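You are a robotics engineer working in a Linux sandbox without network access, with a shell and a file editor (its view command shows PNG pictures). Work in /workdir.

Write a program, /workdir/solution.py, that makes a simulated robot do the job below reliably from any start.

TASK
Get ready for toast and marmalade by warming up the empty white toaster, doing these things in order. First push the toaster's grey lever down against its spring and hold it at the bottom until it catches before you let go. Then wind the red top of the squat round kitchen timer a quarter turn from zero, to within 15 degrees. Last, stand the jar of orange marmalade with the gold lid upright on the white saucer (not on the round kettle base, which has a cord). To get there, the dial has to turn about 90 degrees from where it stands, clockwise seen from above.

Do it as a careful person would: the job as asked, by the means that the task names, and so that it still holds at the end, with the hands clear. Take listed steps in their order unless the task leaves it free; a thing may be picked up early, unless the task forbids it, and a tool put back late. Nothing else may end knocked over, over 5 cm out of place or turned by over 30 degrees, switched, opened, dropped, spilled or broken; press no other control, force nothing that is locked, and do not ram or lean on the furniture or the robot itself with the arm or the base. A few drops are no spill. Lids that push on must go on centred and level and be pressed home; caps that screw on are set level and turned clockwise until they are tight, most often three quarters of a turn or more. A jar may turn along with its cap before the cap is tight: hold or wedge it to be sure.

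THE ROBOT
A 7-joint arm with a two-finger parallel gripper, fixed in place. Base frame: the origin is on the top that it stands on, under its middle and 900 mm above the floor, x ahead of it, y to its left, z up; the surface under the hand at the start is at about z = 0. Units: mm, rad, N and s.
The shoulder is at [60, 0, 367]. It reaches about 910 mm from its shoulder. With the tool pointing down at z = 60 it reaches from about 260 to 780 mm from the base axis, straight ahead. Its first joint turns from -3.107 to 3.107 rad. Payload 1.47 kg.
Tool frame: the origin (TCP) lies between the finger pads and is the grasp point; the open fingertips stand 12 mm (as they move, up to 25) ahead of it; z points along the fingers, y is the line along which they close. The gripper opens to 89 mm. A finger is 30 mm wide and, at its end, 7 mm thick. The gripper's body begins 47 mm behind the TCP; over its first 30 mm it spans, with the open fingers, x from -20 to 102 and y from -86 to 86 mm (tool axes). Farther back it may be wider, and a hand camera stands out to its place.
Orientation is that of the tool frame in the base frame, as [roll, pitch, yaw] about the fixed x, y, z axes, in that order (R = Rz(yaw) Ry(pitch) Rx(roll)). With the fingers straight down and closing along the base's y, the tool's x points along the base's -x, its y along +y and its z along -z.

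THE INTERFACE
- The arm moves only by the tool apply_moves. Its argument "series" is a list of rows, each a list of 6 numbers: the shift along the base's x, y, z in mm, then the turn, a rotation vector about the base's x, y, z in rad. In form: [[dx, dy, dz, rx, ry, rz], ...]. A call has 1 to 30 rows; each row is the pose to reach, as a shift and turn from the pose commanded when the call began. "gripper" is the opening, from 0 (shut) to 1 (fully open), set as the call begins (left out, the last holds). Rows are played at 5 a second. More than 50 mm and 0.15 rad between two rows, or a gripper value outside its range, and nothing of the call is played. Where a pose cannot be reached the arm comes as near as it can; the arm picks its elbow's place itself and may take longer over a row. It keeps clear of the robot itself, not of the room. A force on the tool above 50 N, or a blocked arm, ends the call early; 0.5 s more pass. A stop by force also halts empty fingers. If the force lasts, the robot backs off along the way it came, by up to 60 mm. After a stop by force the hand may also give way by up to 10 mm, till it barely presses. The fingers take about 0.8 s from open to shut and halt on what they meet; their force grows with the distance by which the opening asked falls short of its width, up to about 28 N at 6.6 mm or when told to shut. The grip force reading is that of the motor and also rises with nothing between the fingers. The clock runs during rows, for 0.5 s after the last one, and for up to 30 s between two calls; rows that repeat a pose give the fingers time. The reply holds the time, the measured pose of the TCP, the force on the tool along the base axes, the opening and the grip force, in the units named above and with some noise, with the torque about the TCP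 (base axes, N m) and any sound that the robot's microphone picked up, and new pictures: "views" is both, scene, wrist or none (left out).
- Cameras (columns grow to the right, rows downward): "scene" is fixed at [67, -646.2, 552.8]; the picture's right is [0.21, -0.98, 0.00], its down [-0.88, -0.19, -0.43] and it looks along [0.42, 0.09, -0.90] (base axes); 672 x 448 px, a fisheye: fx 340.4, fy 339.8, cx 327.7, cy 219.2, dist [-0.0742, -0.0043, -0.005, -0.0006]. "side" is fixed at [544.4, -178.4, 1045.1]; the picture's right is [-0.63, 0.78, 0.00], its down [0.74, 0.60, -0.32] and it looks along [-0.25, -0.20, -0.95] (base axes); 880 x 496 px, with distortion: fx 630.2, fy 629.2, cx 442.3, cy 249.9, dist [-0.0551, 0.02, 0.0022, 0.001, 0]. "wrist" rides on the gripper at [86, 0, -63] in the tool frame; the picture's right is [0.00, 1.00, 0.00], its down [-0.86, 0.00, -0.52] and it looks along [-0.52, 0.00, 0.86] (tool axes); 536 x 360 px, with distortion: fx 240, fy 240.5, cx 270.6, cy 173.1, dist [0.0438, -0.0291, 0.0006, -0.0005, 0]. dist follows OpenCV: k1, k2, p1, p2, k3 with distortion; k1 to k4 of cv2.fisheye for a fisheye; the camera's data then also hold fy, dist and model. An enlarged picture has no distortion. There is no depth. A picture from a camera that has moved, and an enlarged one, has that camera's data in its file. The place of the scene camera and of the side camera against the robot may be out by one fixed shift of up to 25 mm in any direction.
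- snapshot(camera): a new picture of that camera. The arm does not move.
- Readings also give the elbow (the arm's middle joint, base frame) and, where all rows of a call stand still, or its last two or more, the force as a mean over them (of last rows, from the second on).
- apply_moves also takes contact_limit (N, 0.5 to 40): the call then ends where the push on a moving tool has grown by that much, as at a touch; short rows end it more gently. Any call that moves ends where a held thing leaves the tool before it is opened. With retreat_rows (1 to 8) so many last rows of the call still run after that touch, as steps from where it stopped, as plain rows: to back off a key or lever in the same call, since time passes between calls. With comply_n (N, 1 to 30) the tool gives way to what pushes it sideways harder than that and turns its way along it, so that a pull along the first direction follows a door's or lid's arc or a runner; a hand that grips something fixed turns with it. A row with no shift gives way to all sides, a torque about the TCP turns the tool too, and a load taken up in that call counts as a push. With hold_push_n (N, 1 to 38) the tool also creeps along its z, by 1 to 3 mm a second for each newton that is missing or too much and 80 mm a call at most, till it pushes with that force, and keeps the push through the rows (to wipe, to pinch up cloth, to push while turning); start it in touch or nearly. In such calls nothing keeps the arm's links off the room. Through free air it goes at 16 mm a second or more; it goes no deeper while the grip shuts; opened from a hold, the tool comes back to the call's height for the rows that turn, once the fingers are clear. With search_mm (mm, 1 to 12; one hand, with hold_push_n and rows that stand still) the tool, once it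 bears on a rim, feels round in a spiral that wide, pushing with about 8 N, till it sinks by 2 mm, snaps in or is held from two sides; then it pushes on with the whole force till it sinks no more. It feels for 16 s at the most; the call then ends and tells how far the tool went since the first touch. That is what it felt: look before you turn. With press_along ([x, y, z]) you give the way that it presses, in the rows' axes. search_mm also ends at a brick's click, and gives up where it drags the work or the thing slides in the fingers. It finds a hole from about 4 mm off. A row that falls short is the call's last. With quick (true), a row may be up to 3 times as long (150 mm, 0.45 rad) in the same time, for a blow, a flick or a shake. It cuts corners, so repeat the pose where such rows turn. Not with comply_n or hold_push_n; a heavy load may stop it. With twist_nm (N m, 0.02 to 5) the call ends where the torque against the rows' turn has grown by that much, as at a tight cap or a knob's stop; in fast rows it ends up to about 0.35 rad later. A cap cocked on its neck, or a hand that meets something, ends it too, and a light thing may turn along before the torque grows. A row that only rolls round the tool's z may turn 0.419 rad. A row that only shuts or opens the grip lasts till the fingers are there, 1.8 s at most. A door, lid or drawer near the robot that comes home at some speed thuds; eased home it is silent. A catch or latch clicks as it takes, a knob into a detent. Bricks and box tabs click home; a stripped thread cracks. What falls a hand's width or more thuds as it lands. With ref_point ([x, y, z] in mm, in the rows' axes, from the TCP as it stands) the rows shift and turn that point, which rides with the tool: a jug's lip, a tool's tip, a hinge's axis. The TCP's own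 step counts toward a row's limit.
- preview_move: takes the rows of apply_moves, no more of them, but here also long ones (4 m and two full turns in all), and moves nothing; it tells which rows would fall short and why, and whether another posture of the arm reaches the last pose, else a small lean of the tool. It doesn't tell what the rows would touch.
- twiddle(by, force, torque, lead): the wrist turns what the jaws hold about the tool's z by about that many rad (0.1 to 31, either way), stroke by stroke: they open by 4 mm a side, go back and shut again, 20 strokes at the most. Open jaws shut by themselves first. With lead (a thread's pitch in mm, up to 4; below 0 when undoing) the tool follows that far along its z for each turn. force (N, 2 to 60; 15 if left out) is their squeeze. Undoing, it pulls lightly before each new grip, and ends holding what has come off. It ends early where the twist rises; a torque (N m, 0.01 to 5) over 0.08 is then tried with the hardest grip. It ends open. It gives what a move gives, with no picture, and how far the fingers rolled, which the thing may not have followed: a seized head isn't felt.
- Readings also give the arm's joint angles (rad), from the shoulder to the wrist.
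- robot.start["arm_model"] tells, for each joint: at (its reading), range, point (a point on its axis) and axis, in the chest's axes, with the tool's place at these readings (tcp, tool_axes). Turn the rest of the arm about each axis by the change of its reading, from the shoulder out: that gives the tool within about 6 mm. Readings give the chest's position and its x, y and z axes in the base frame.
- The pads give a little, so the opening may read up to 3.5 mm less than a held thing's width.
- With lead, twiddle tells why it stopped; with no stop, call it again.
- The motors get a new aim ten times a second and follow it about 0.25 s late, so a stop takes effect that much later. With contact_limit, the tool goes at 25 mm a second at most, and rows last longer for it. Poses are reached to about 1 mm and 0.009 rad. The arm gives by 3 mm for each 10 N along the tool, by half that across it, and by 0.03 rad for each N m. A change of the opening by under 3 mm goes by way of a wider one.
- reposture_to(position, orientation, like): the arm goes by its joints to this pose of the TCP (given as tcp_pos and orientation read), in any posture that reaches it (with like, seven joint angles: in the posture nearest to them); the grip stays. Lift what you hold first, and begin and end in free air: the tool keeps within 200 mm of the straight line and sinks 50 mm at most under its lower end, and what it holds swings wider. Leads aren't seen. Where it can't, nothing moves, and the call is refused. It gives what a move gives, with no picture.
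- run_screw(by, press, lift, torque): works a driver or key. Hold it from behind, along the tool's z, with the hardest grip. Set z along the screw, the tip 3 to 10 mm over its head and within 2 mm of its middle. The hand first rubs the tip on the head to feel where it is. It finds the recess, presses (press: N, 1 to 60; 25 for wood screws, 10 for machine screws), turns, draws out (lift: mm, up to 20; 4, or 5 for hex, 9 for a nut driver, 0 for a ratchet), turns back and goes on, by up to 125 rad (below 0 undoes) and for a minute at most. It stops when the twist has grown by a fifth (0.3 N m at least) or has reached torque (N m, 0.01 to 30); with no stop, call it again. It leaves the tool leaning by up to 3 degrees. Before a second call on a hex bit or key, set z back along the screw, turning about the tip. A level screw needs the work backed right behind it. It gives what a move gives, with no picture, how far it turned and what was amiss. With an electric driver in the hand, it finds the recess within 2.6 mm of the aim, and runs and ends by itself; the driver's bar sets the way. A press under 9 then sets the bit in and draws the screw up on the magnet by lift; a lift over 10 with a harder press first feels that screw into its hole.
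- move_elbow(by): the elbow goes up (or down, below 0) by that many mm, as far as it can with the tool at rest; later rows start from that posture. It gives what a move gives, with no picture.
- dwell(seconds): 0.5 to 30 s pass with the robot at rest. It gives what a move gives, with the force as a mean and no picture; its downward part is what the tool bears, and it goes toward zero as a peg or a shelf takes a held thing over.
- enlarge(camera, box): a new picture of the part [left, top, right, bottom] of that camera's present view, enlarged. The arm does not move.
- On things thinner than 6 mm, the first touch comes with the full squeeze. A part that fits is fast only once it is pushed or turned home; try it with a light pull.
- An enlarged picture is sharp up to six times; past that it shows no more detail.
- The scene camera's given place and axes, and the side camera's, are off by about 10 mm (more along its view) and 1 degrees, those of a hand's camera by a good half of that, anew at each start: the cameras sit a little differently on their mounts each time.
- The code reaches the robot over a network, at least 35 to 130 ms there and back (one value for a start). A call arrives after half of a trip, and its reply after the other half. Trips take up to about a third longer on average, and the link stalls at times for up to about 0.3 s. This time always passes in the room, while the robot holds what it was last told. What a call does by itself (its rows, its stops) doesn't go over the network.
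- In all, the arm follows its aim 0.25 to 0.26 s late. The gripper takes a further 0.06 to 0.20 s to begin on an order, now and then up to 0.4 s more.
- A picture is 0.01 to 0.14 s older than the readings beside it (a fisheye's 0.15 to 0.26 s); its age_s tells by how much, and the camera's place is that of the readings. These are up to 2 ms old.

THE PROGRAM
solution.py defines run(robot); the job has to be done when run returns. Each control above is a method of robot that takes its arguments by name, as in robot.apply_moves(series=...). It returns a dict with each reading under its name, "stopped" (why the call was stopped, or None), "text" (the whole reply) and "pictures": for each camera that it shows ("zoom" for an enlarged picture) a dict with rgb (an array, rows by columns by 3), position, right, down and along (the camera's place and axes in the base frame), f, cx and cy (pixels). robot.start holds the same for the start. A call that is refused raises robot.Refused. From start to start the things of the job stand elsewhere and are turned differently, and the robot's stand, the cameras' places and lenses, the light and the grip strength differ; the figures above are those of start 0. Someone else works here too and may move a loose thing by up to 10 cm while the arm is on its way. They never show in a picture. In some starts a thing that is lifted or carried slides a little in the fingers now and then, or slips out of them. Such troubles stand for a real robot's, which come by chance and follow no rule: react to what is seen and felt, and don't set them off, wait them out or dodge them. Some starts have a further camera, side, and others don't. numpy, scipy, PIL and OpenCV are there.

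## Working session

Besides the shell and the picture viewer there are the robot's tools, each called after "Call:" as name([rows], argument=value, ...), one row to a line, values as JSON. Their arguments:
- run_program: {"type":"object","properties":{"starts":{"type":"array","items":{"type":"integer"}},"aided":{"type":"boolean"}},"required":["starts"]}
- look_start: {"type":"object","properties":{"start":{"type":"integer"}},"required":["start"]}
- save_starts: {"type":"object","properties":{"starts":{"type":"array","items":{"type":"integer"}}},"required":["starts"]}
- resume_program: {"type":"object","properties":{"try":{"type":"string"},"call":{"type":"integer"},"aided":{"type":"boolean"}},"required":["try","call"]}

Start 0 reads:
time_s: 0.0
tcp_pos: [256.6, -326.1, 424.0]
orientation: [3.141, 0.001, -3.14]
wrist_force: [0.0, -0.2, 0.2]
moment: [-0.01, -0.01, -0.04]
width: 88.8
grip_force: 0.0
joint angles: [-1.134, -0.335, 0.089, 2.1, 0.031, 1.375, 2.082]
elbow: [44.6, 45.4, 659.4]
chest position: [0.2, 0.2, 367.1]
chest axes: [[1.0, 0.0, 0.0], [0.0, 1.0, 0.0], [0.0, 0.0, 1.0]]
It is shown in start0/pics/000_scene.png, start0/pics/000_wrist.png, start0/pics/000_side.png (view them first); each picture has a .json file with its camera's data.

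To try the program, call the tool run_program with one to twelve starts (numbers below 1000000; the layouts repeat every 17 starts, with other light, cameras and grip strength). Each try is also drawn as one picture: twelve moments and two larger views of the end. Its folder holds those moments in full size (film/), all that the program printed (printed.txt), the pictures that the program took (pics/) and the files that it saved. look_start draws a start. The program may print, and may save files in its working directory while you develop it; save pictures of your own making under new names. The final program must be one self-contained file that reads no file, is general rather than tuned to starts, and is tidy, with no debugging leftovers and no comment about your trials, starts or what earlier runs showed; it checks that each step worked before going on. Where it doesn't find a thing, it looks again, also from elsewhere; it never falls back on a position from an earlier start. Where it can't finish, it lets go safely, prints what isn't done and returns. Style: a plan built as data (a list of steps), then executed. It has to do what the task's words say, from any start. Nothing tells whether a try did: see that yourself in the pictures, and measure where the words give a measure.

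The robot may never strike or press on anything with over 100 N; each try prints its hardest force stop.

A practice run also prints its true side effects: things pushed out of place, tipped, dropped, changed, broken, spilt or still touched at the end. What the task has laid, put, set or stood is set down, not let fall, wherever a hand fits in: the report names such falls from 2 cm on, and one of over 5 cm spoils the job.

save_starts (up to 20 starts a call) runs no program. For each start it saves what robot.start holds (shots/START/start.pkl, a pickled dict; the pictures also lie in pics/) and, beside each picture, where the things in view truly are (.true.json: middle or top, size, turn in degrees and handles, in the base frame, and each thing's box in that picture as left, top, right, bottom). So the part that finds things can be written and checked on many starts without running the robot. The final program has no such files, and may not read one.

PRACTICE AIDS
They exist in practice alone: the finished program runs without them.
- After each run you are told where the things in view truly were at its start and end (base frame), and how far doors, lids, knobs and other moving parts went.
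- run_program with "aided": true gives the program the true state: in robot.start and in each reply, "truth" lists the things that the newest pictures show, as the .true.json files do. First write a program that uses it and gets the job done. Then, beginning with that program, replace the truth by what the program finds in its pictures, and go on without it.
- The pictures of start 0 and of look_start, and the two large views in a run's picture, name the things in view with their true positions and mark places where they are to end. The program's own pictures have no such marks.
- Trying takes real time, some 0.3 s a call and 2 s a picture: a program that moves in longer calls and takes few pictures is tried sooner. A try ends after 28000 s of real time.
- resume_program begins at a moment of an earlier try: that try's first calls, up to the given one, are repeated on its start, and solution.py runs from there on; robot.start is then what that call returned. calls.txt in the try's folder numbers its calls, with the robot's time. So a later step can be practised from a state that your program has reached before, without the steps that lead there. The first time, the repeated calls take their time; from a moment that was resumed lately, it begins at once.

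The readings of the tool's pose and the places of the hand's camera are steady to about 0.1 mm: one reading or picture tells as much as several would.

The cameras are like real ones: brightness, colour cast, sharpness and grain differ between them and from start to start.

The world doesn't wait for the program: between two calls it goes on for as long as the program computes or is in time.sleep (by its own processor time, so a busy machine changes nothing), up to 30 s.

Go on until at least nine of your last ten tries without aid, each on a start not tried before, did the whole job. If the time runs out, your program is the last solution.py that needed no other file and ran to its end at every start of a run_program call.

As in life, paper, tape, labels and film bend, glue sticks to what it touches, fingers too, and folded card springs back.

```bash
cd /workdir; ls -laR . | head -50; cat start0/pics/*.json; python3 -c "import cv2, scipy, numpy, PIL; print(cv2.__version__, scipy.__version__, numpy.__version__, PIL.__version__)"; nproc; free -g
```

```text
.:
total 16
drwxr-xr-x  4 agent agent 4096 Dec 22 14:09 .
drwxr-xr-x 22 root  root  4096 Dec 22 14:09 ..
drwxr-xr-x  2 agent agent 4096 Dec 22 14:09 pics
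drwxr-xr-x  3 agent agent 4096 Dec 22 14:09 start0

./pics:
total 8
drwxr-xr-x 2 agent agent 4096 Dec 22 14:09 .
drwxr-xr-x 4 agent agent 4096 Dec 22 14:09 ..

./start0:
total 12
drwxr-xr-x 3 agent agent 4096 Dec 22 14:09 .
drwxr-xr-x 4 agent agent 4096 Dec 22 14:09 ..
drwxr-xr-x 2 agent agent 4096 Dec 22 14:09 pics

./start0/pics:
total 1288
drwxr-xr-x 2 agent agent   4096 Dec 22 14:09 .
drwxr-xr-x 3 agent agent   4096 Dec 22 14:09 ..
-rw-r--r-- 1 agent agent    270 Jan  1  1970 000_scene.json
-rw-r--r-- 1 agent agent 450007 Jan  1  1970 000_scene.png
-rw-r--r-- 1 agent agent    271 Jan  1  1970 000_side.json
-rw-r--r-- 1 agent agent 577787 Jan  1  1970 000_side.png
-rw-r--r-- 1 agent agent    272 Jan  1  1970 000_wrist.json
-rw-r--r-- 1 agent agent 265852 Jan  1  1970 000_wrist.png
{"position": [67.0, -646.2, 552.8], "right": [0.2133, -0.977, 0.0], "down": [-0.8802, -0.1922, -0.434], "along": [0.424, 0.0926, -0.9009], "f": 340.4, "cx": 327.7, "cy": 219.2, "fy": 339.8, "dist": [-0.0742, -0.0043, -0.005, -0.0006], "model": "fisheye", "age_s": 0.238}{"position": [544.4, -178.4, 1045.1], "right": [-0.6312, 0.7757, 0.0], "down": [0.7357, 0.5986, -0.317], "along": [-0.2459, -0.2001, -0.9484], "f": 630.2, "cx": 442.3, "cy": 249.9, "fy": 629.2, "dist": [-0.0551, 0.02, 0.0022, 0.001, 0], "model": "radial", "age_s": 0.113}{"position": [169.2, -326.0, 486.4], "right": [-0.0015, 1.0, 0.0016], "down": [0.8552, 0.0004, 0.5183], "along": [0.5183, 0.0022, -0.8552], "f": 240.0, "cx": 270.6, "cy": 173.1, "fy": 240.5, "dist": [0.0438, -0.0291, 0.0006, -0.0005, 0], "model": "radial", "age_s": 0.027}4.12.0 1.16.1 2.3.5 12.3.0
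2
               total        used        free      shared  buff/cache   available
Mem:               3           0           3           0           0           3
Swap:              0           0           0
```

View /workdir/start0/pics/000_scene.png

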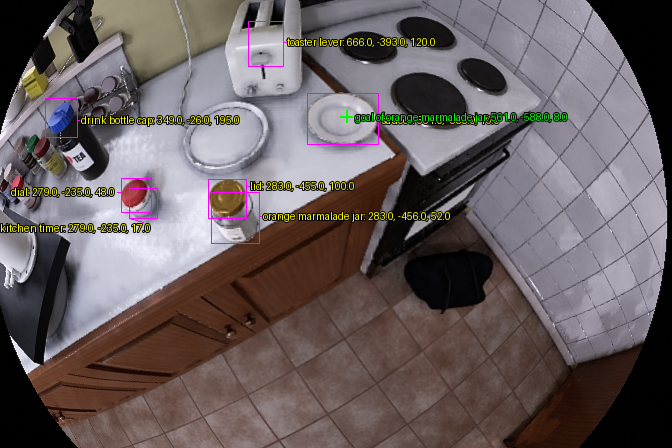

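View /workdir/start0/pics/000_wrist.png

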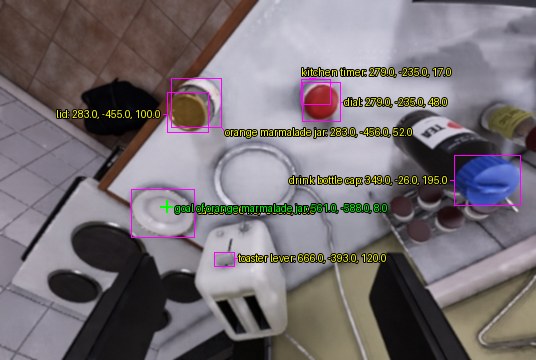

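View /workdir/start0/pics/000_side.png

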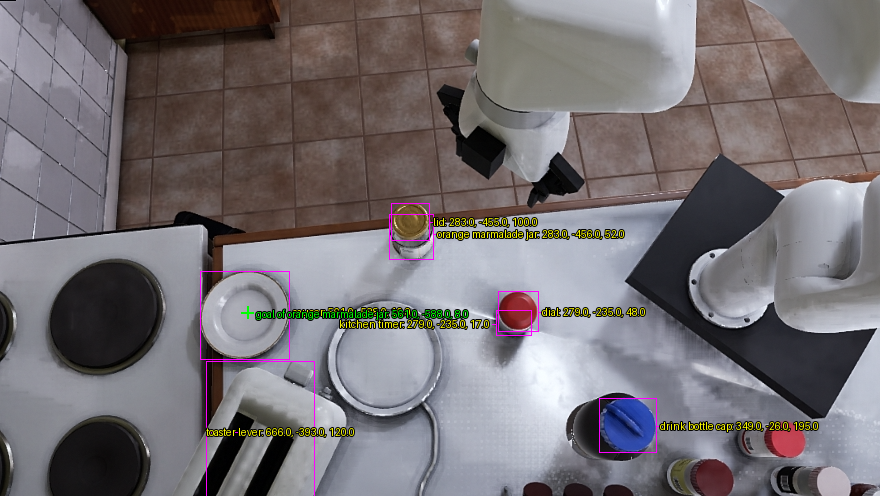

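Call:
save_starts(starts=[0,1,2,3,4,5,6,7,8,9,10,11,12,13,14,15,16])

```text
shots/0: start.pkl, pics/000_scene.true.json, pics/000_wrist.true.json, pics/000_side.true.json
shots/1: start.pkl, pics/000_scene.true.json, pics/000_wrist.true.json, pics/000_side.true.json
shots/2: start.pkl, pics/000_scene.true.json, pics/000_wrist.true.json, pics/000_side.true.json
shots/3: start.pkl, pics/000_scene.true.json, pics/000_wrist.true.json, pics/000_side.true.json
shots/4: start.pkl, pics/000_scene.true.json, pics/000_wrist.true.json, pics/000_side.true.json
shots/5: start.pkl, pics/000_scene.true.json, pics/000_wrist.true.json, pics/000_side.true.json
shots/6: start.pkl, pics/000_scene.true.json, pics/000_wrist.true.json, pics/000_side.true.json
shots/7: start.pkl, pics/000_scene.true.json, pics/000_wrist.true.json, pics/000_side.true.json
shots/8: start.pkl, pics/000_scene.true.json, pics/000_wrist.true.json, pics/000_side.true.json
shots/9: start.pkl, pics/000_scene.true.json, pics/000_wrist.true.json, pics/000_side.true.json
shots/10: start.pkl, pics/000_scene.true.json, pics/000_wrist.true.json, pics/000_side.true.json
shots/11: start.pkl, pics/000_scene.true.json, pics/000_wrist.true.json, pics/000_side.true.json
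shots/12: start.pkl, pics/000_scene.true.json, pics/000_wrist.true.json, pics/000_side.true.json
shots/13: start.pkl, pics/000_scene.true.json, pics/000_wrist.true.json, pics/000_side.true.json
shots/14: start.pkl, pics/000_scene.true.json, pics/000_wrist.true.json, pics/000_side.true.json
shots/15: start.pkl, pics/000_scene.true.json, pics/000_wrist.true.json, pics/000_side.true.json
shots/16: start.pkl, pics/000_scene.true.json, pics/000_wrist.true.json, pics/000_side.true.json
```

```bash
cd /workdir; ls -R shots/0 shots/1; for f in shots/0/pics/*.true.json; do echo $f; cat $f; echo; done; python3 -c "
import pickle
s=pickle.load(open('shots/0/start.pkl','rb'))
for k,v in s.items():
    if k=='pictures':
        for c,p in v.items():
            print(c,{a:(b if a!='rgb' else b.shape) for a,b in p.items()})
    else: print(k,repr(v))
"
```

```text
shots/0:
pics
start.pkl

shots/0/pics:
000_scene.json
000_scene.png
000_scene.true.json
000_side.json
000_side.png
000_side.true.json
000_wrist.json
000_wrist.png
000_wrist.true.json

shots/1:
pics
start.pkl

shots/1/pics:
000_scene.json
000_scene.png
000_scene.true.json
000_side.json
000_side.png
000_side.true.json
000_wrist.json
000_wrist.png
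000_wrist.true.json
shots/0/pics/000_scene.true.json
{"time_s": 0.0, "things": [{"name": "toaster lever", "centre": [666.0, -393.0, 120.0], "handles": [[571.0, -418.0, 148.0]], "moves": "slides", "axis": [0.0, 0.0, -1.0], "now": -0.0, "shut_open": [0.0, 58.0], "box": [248, 21, 283, 66]}, {"name": "dial", "centre": [279.0, -235.0, 48.0], "moves": "turns", "axis": [0.0, 0.0, -1.0], "pivot": [279.0, -235.0, 39.0], "now": 0.0, "shut_open": [0.0, 355.0], "box": [121, 178, 151, 212]}, {"name": "orange marmalade jar", "centre": [283.0, -456.0, 52.0], "size": [72.0, 72.0, 103.0], "yaw": -156.0, "tilt": 1, "foot_top_z": [0.0, 104.0], "box": [211, 192, 259, 243]}, {"name": "saucer", "centre": [561.0, -588.0, 10.0], "size": [150.0, 150.0, 20.0], "yaw": 45.0, "tilt": 0, "foot_top_z": [0.0, 21.0], "box": [307, 93, 378, 144]}, {"name": "lid", "centre": [283.0, -455.0, 100.0], "size": [61.0, 61.0, 14.0], "yaw": -156.0, "tilt": 1, "foot_top_z": [92.0, 107.0], "box": [208, 179, 246, 218]}, {"name": "drink bottle cap", "centre": [349.0, -26.0, 195.0], "size": [67.0, 67.0, 26.0], "yaw": -93.0, "tilt": 0, "foot_top_z": [182.0, 208.0], "box": [45, 98, 77, 137]}, {"name": "kitchen timer", "centre": [279.0, -235.0, 17.0], "size": [62.0, 62.0, 34.0], "yaw": 43.0, "tilt": 0, "foot_top_z": [0.0, 35.0], "box": [129, 188, 157, 218]}]}
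shots/0/pics/000_side.true.json
{"time_s": 0.0, "things": [{"name": "toaster lever", "centre": [666.0, -393.0, 120.0], "handles": [[571.0, -418.0, 148.0]], "moves": "slides", "axis": [0.0, 0.0, -1.0], "now": -0.0, "shut_open": [0.0, 58.0], "box": [206, 361, 314, 507]}, {"name": "dial", "centre": [279.0, -235.0, 48.0], "moves": "turns", "axis": [0.0, 0.0, -1.0], "pivot": [279.0, -235.0, 39.0], "now": 0.0, "shut_open": [0.0, 355.0], "box": [498, 291, 538, 331]}, {"name": "orange marmalade jar", "centre": [283.0, -456.0, 52.0], "size": [72.0, 72.0, 103.0], "yaw": -156.0, "tilt": 1, "foot_top_z": [0.0, 104.0], "box": [389, 214, 433, 259]}, {"name": "saucer", "centre": [561.0, -588.0, 10.0], "size": [150.0, 150.0, 20.0], "yaw": 45.0, "tilt": 0, "foot_top_z": [0.0, 21.0], "box": [200, 271, 289, 359]}, {"name": "lid", "centre": [283.0, -455.0, 100.0], "size": [61.0, 61.0, 14.0], "yaw": -156.0, "tilt": 1, "foot_top_z": [92.0, 107.0], "box": [391, 203, 429, 240]}, {"name": "drink bottle cap", "centre": [349.0, -26.0, 195.0], "size": [67.0, 67.0, 26.0], "yaw": -93.0, "tilt": 0, "foot_top_z": [182.0, 208.0], "box": [599, 398, 656, 452]}, {"name": "kitchen timer", "centre": [279.0, -235.0, 17.0], "size": [62.0, 62.0, 34.0], "yaw": 43.0, "tilt": 0, "foot_top_z": [0.0, 35.0], "box": [496, 310, 531, 335]}]}
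shots/0/pics/000_wrist.true.json
{"time_s": 0.0, "things": [{"name": "toaster lever", "centre": [666.0, -393.0, 120.0], "handles": [[571.0, -418.0, 148.0]], "moves": "slides", "axis": [0.0, 0.0, -1.0], "now": -0.0, "shut_open": [0.0, 58.0], "box": [214, 252, 234, 266]}, {"name": "dial", "centre": [279.0, -235.0, 48.0], "moves": "turns", "axis": [0.0, 0.0, -1.0], "pivot": [279.0, -235.0, 39.0], "now": 0.0, "shut_open": [0.0, 355.0], "box": [302, 82, 340, 121]}, {"name": "orange marmalade jar", "centre": [283.0, -456.0, 52.0], "size": [72.0, 72.0, 103.0], "yaw": -156.0, "tilt": 1, "foot_top_z": [0.0, 104.0], "box": [171, 78, 221, 127]}, {"name": "saucer", "centre": [561.0, -588.0, 10.0], "size": [150.0, 150.0, 20.0], "yaw": 45.0, "tilt": 0, "foot_top_z": [0.0, 21.0], "box": [131, 189, 194, 237]}, {"name": "lid", "centre": [283.0, -455.0, 100.0], "size": [61.0, 61.0, 14.0], "yaw": -156.0, "tilt": 1, "foot_top_z": [92.0, 107.0], "box": [167, 92, 208, 132]}, {"name": "drink bottle cap", "centre": [349.0, -26.0, 195.0], "size": [67.0, 67.0, 26.0], "yaw": -93.0, "tilt": 0, "foot_top_z": [182.0, 208.0], "box": [454, 155, 520, 205]}, {"name": "kitchen timer", "centre": [279.0, -235.0, 17.0], "size": [62.0, 62.0, 34.0], "yaw": 43.0, "tilt": 0, "foot_top_z": [0.0, 35.0], "box": [301, 79, 330, 104]}]}
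stopped None
text 'time_s: 0.0\ntcp_pos: [256.6, -326.1, 424.0]\norientation: [3.141, 0.001, -3.14]\nwrist_force: [0.0, -0.2, 0.2]\nmoment: [-0.01, -0.01, -0.04]\nwidth: 88.8\ngrip_force: 0.0\njoint angles: [-1.134, -0.335, 0.089, 2.1, 0.031, 1.375, 2.082]\nelbow: [44.6, 45.4, 659.4]\nchest position: [0.2, 0.2, 367.1]\nchest axes: [[1.0, 0.0, 0.0], [0.0, 1.0, 0.0], [0.0, 0.0, 1.0]]'
time_s 0.0
tcp_pos [256.6, -326.1, 424.0]
orientation [3.141, 0.001, -3.14]
wrist_force [0.0, -0.2, 0.2]
moment [-0.01, -0.01, -0.04]
width 88.8
grip_force 0.0
joint angles [-1.134, -0.335, 0.089, 2.1, 0.031, 1.375, 2.082]
elbow [44.6, 45.4, 659.4]
chest position [0.2, 0.2, 367.1]
chest axes [[1.0, 0.0, 0.0], [0.0, 1.0, 0.0], [0.0, 0.0, 1.0]]
scene {'position': array([  67. , -646.2,  552.8]), 'right': array([ 0.2133, -0.977 ,  0.    ]), 'down': array([-0.8802, -0.1922, -0.434 ]), 'along': array([ 0.424 ,  0.0926, -0.9009]), 'f': 340.4, 'cx': 327.7, 'cy': 219.2, 'fy': 339.8, 'dist': array([-0.0742, -0.0043, -0.005 , -0.0006]), 'model': 'fisheye', 'age_s': 0.238, 'rgb': (448, 672, 3)}
wrist {'position': array([ 169.2, -326. ,  486.4]), 'right': array([-0.0015,  1.    ,  0.0016]), 'down': array([8.552e-01, 4.000e-04, 5.183e-01]), 'along': array([ 0.5183,  0.0022, -0.8552]), 'f': 240.0, 'cx': 270.6, 'cy': 173.1, 'fy': 240.5, 'dist': array([ 0.0438, -0.0291,  0.0006, -0.0005,  0.    ]), 'model': 'radial', 'age_s': 0.027, 'rgb': (360, 536, 3)}
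side {'position': array([ 544.4, -178.4, 1045.1]), 'right': array([-0.6312,  0.7757,  0.    ]), 'down': array([ 0.7357,  0.5986, -0.317 ]), 'along': array([-0.2459, -0.2001, -0.9484]), 'f': 630.2, 'cx': 442.3, 'cy': 249.9, 'fy': 629.2, 'dist': array([-0.0551,  0.02  ,  0.0022,  0.001 ,  0.    ]), 'model': 'radial', 'age_s': 0.113, 'rgb': (496, 880, 3)}
arm_model {'at': [-1.13499, -0.33563, 0.08814, 2.09998, 0.03176, 1.37514, 2.08288], 'range': [[-3.05433, 3.05433], [-2.02458, 2.05949], [-3.05433, 3.05433], [-0.05236, 3.15905], [-3.05433, 3.05433], [-1.65806, 3.10669], [-3.05433, 3.05433]], 'point': [[60.0, 0.0, 0.0], [60.0, 0.0, 0.0], [19.3, 87.5, 276.7], [44.3, 44.7, 293.9], [218.7, -259.9, 303.6], [218.7, -259.9, 303.6], [256.2, -326.1, 206.7]], 'axis': [[0.0, 0.0, 1.0], [0.9065, 0.4222, 0.0], [-0.1391, 0.2986, 0.9442], [0.8679, 0.496, -0.029], [0.4819, -0.8546, -0.1935], [0.8712, 0.4908, 0.0021], [0.0023, 0.0002, -1.0]], 'slides': [False, False, False, False, False, False, False], 'tcp': [256.6, -326.1, 56.9], 'tool_axes': [[-1.0, -0.001, -0.0023], [-0.001, 1.0, 0.0002], [0.0023, 0.0002, -1.0]]}
```

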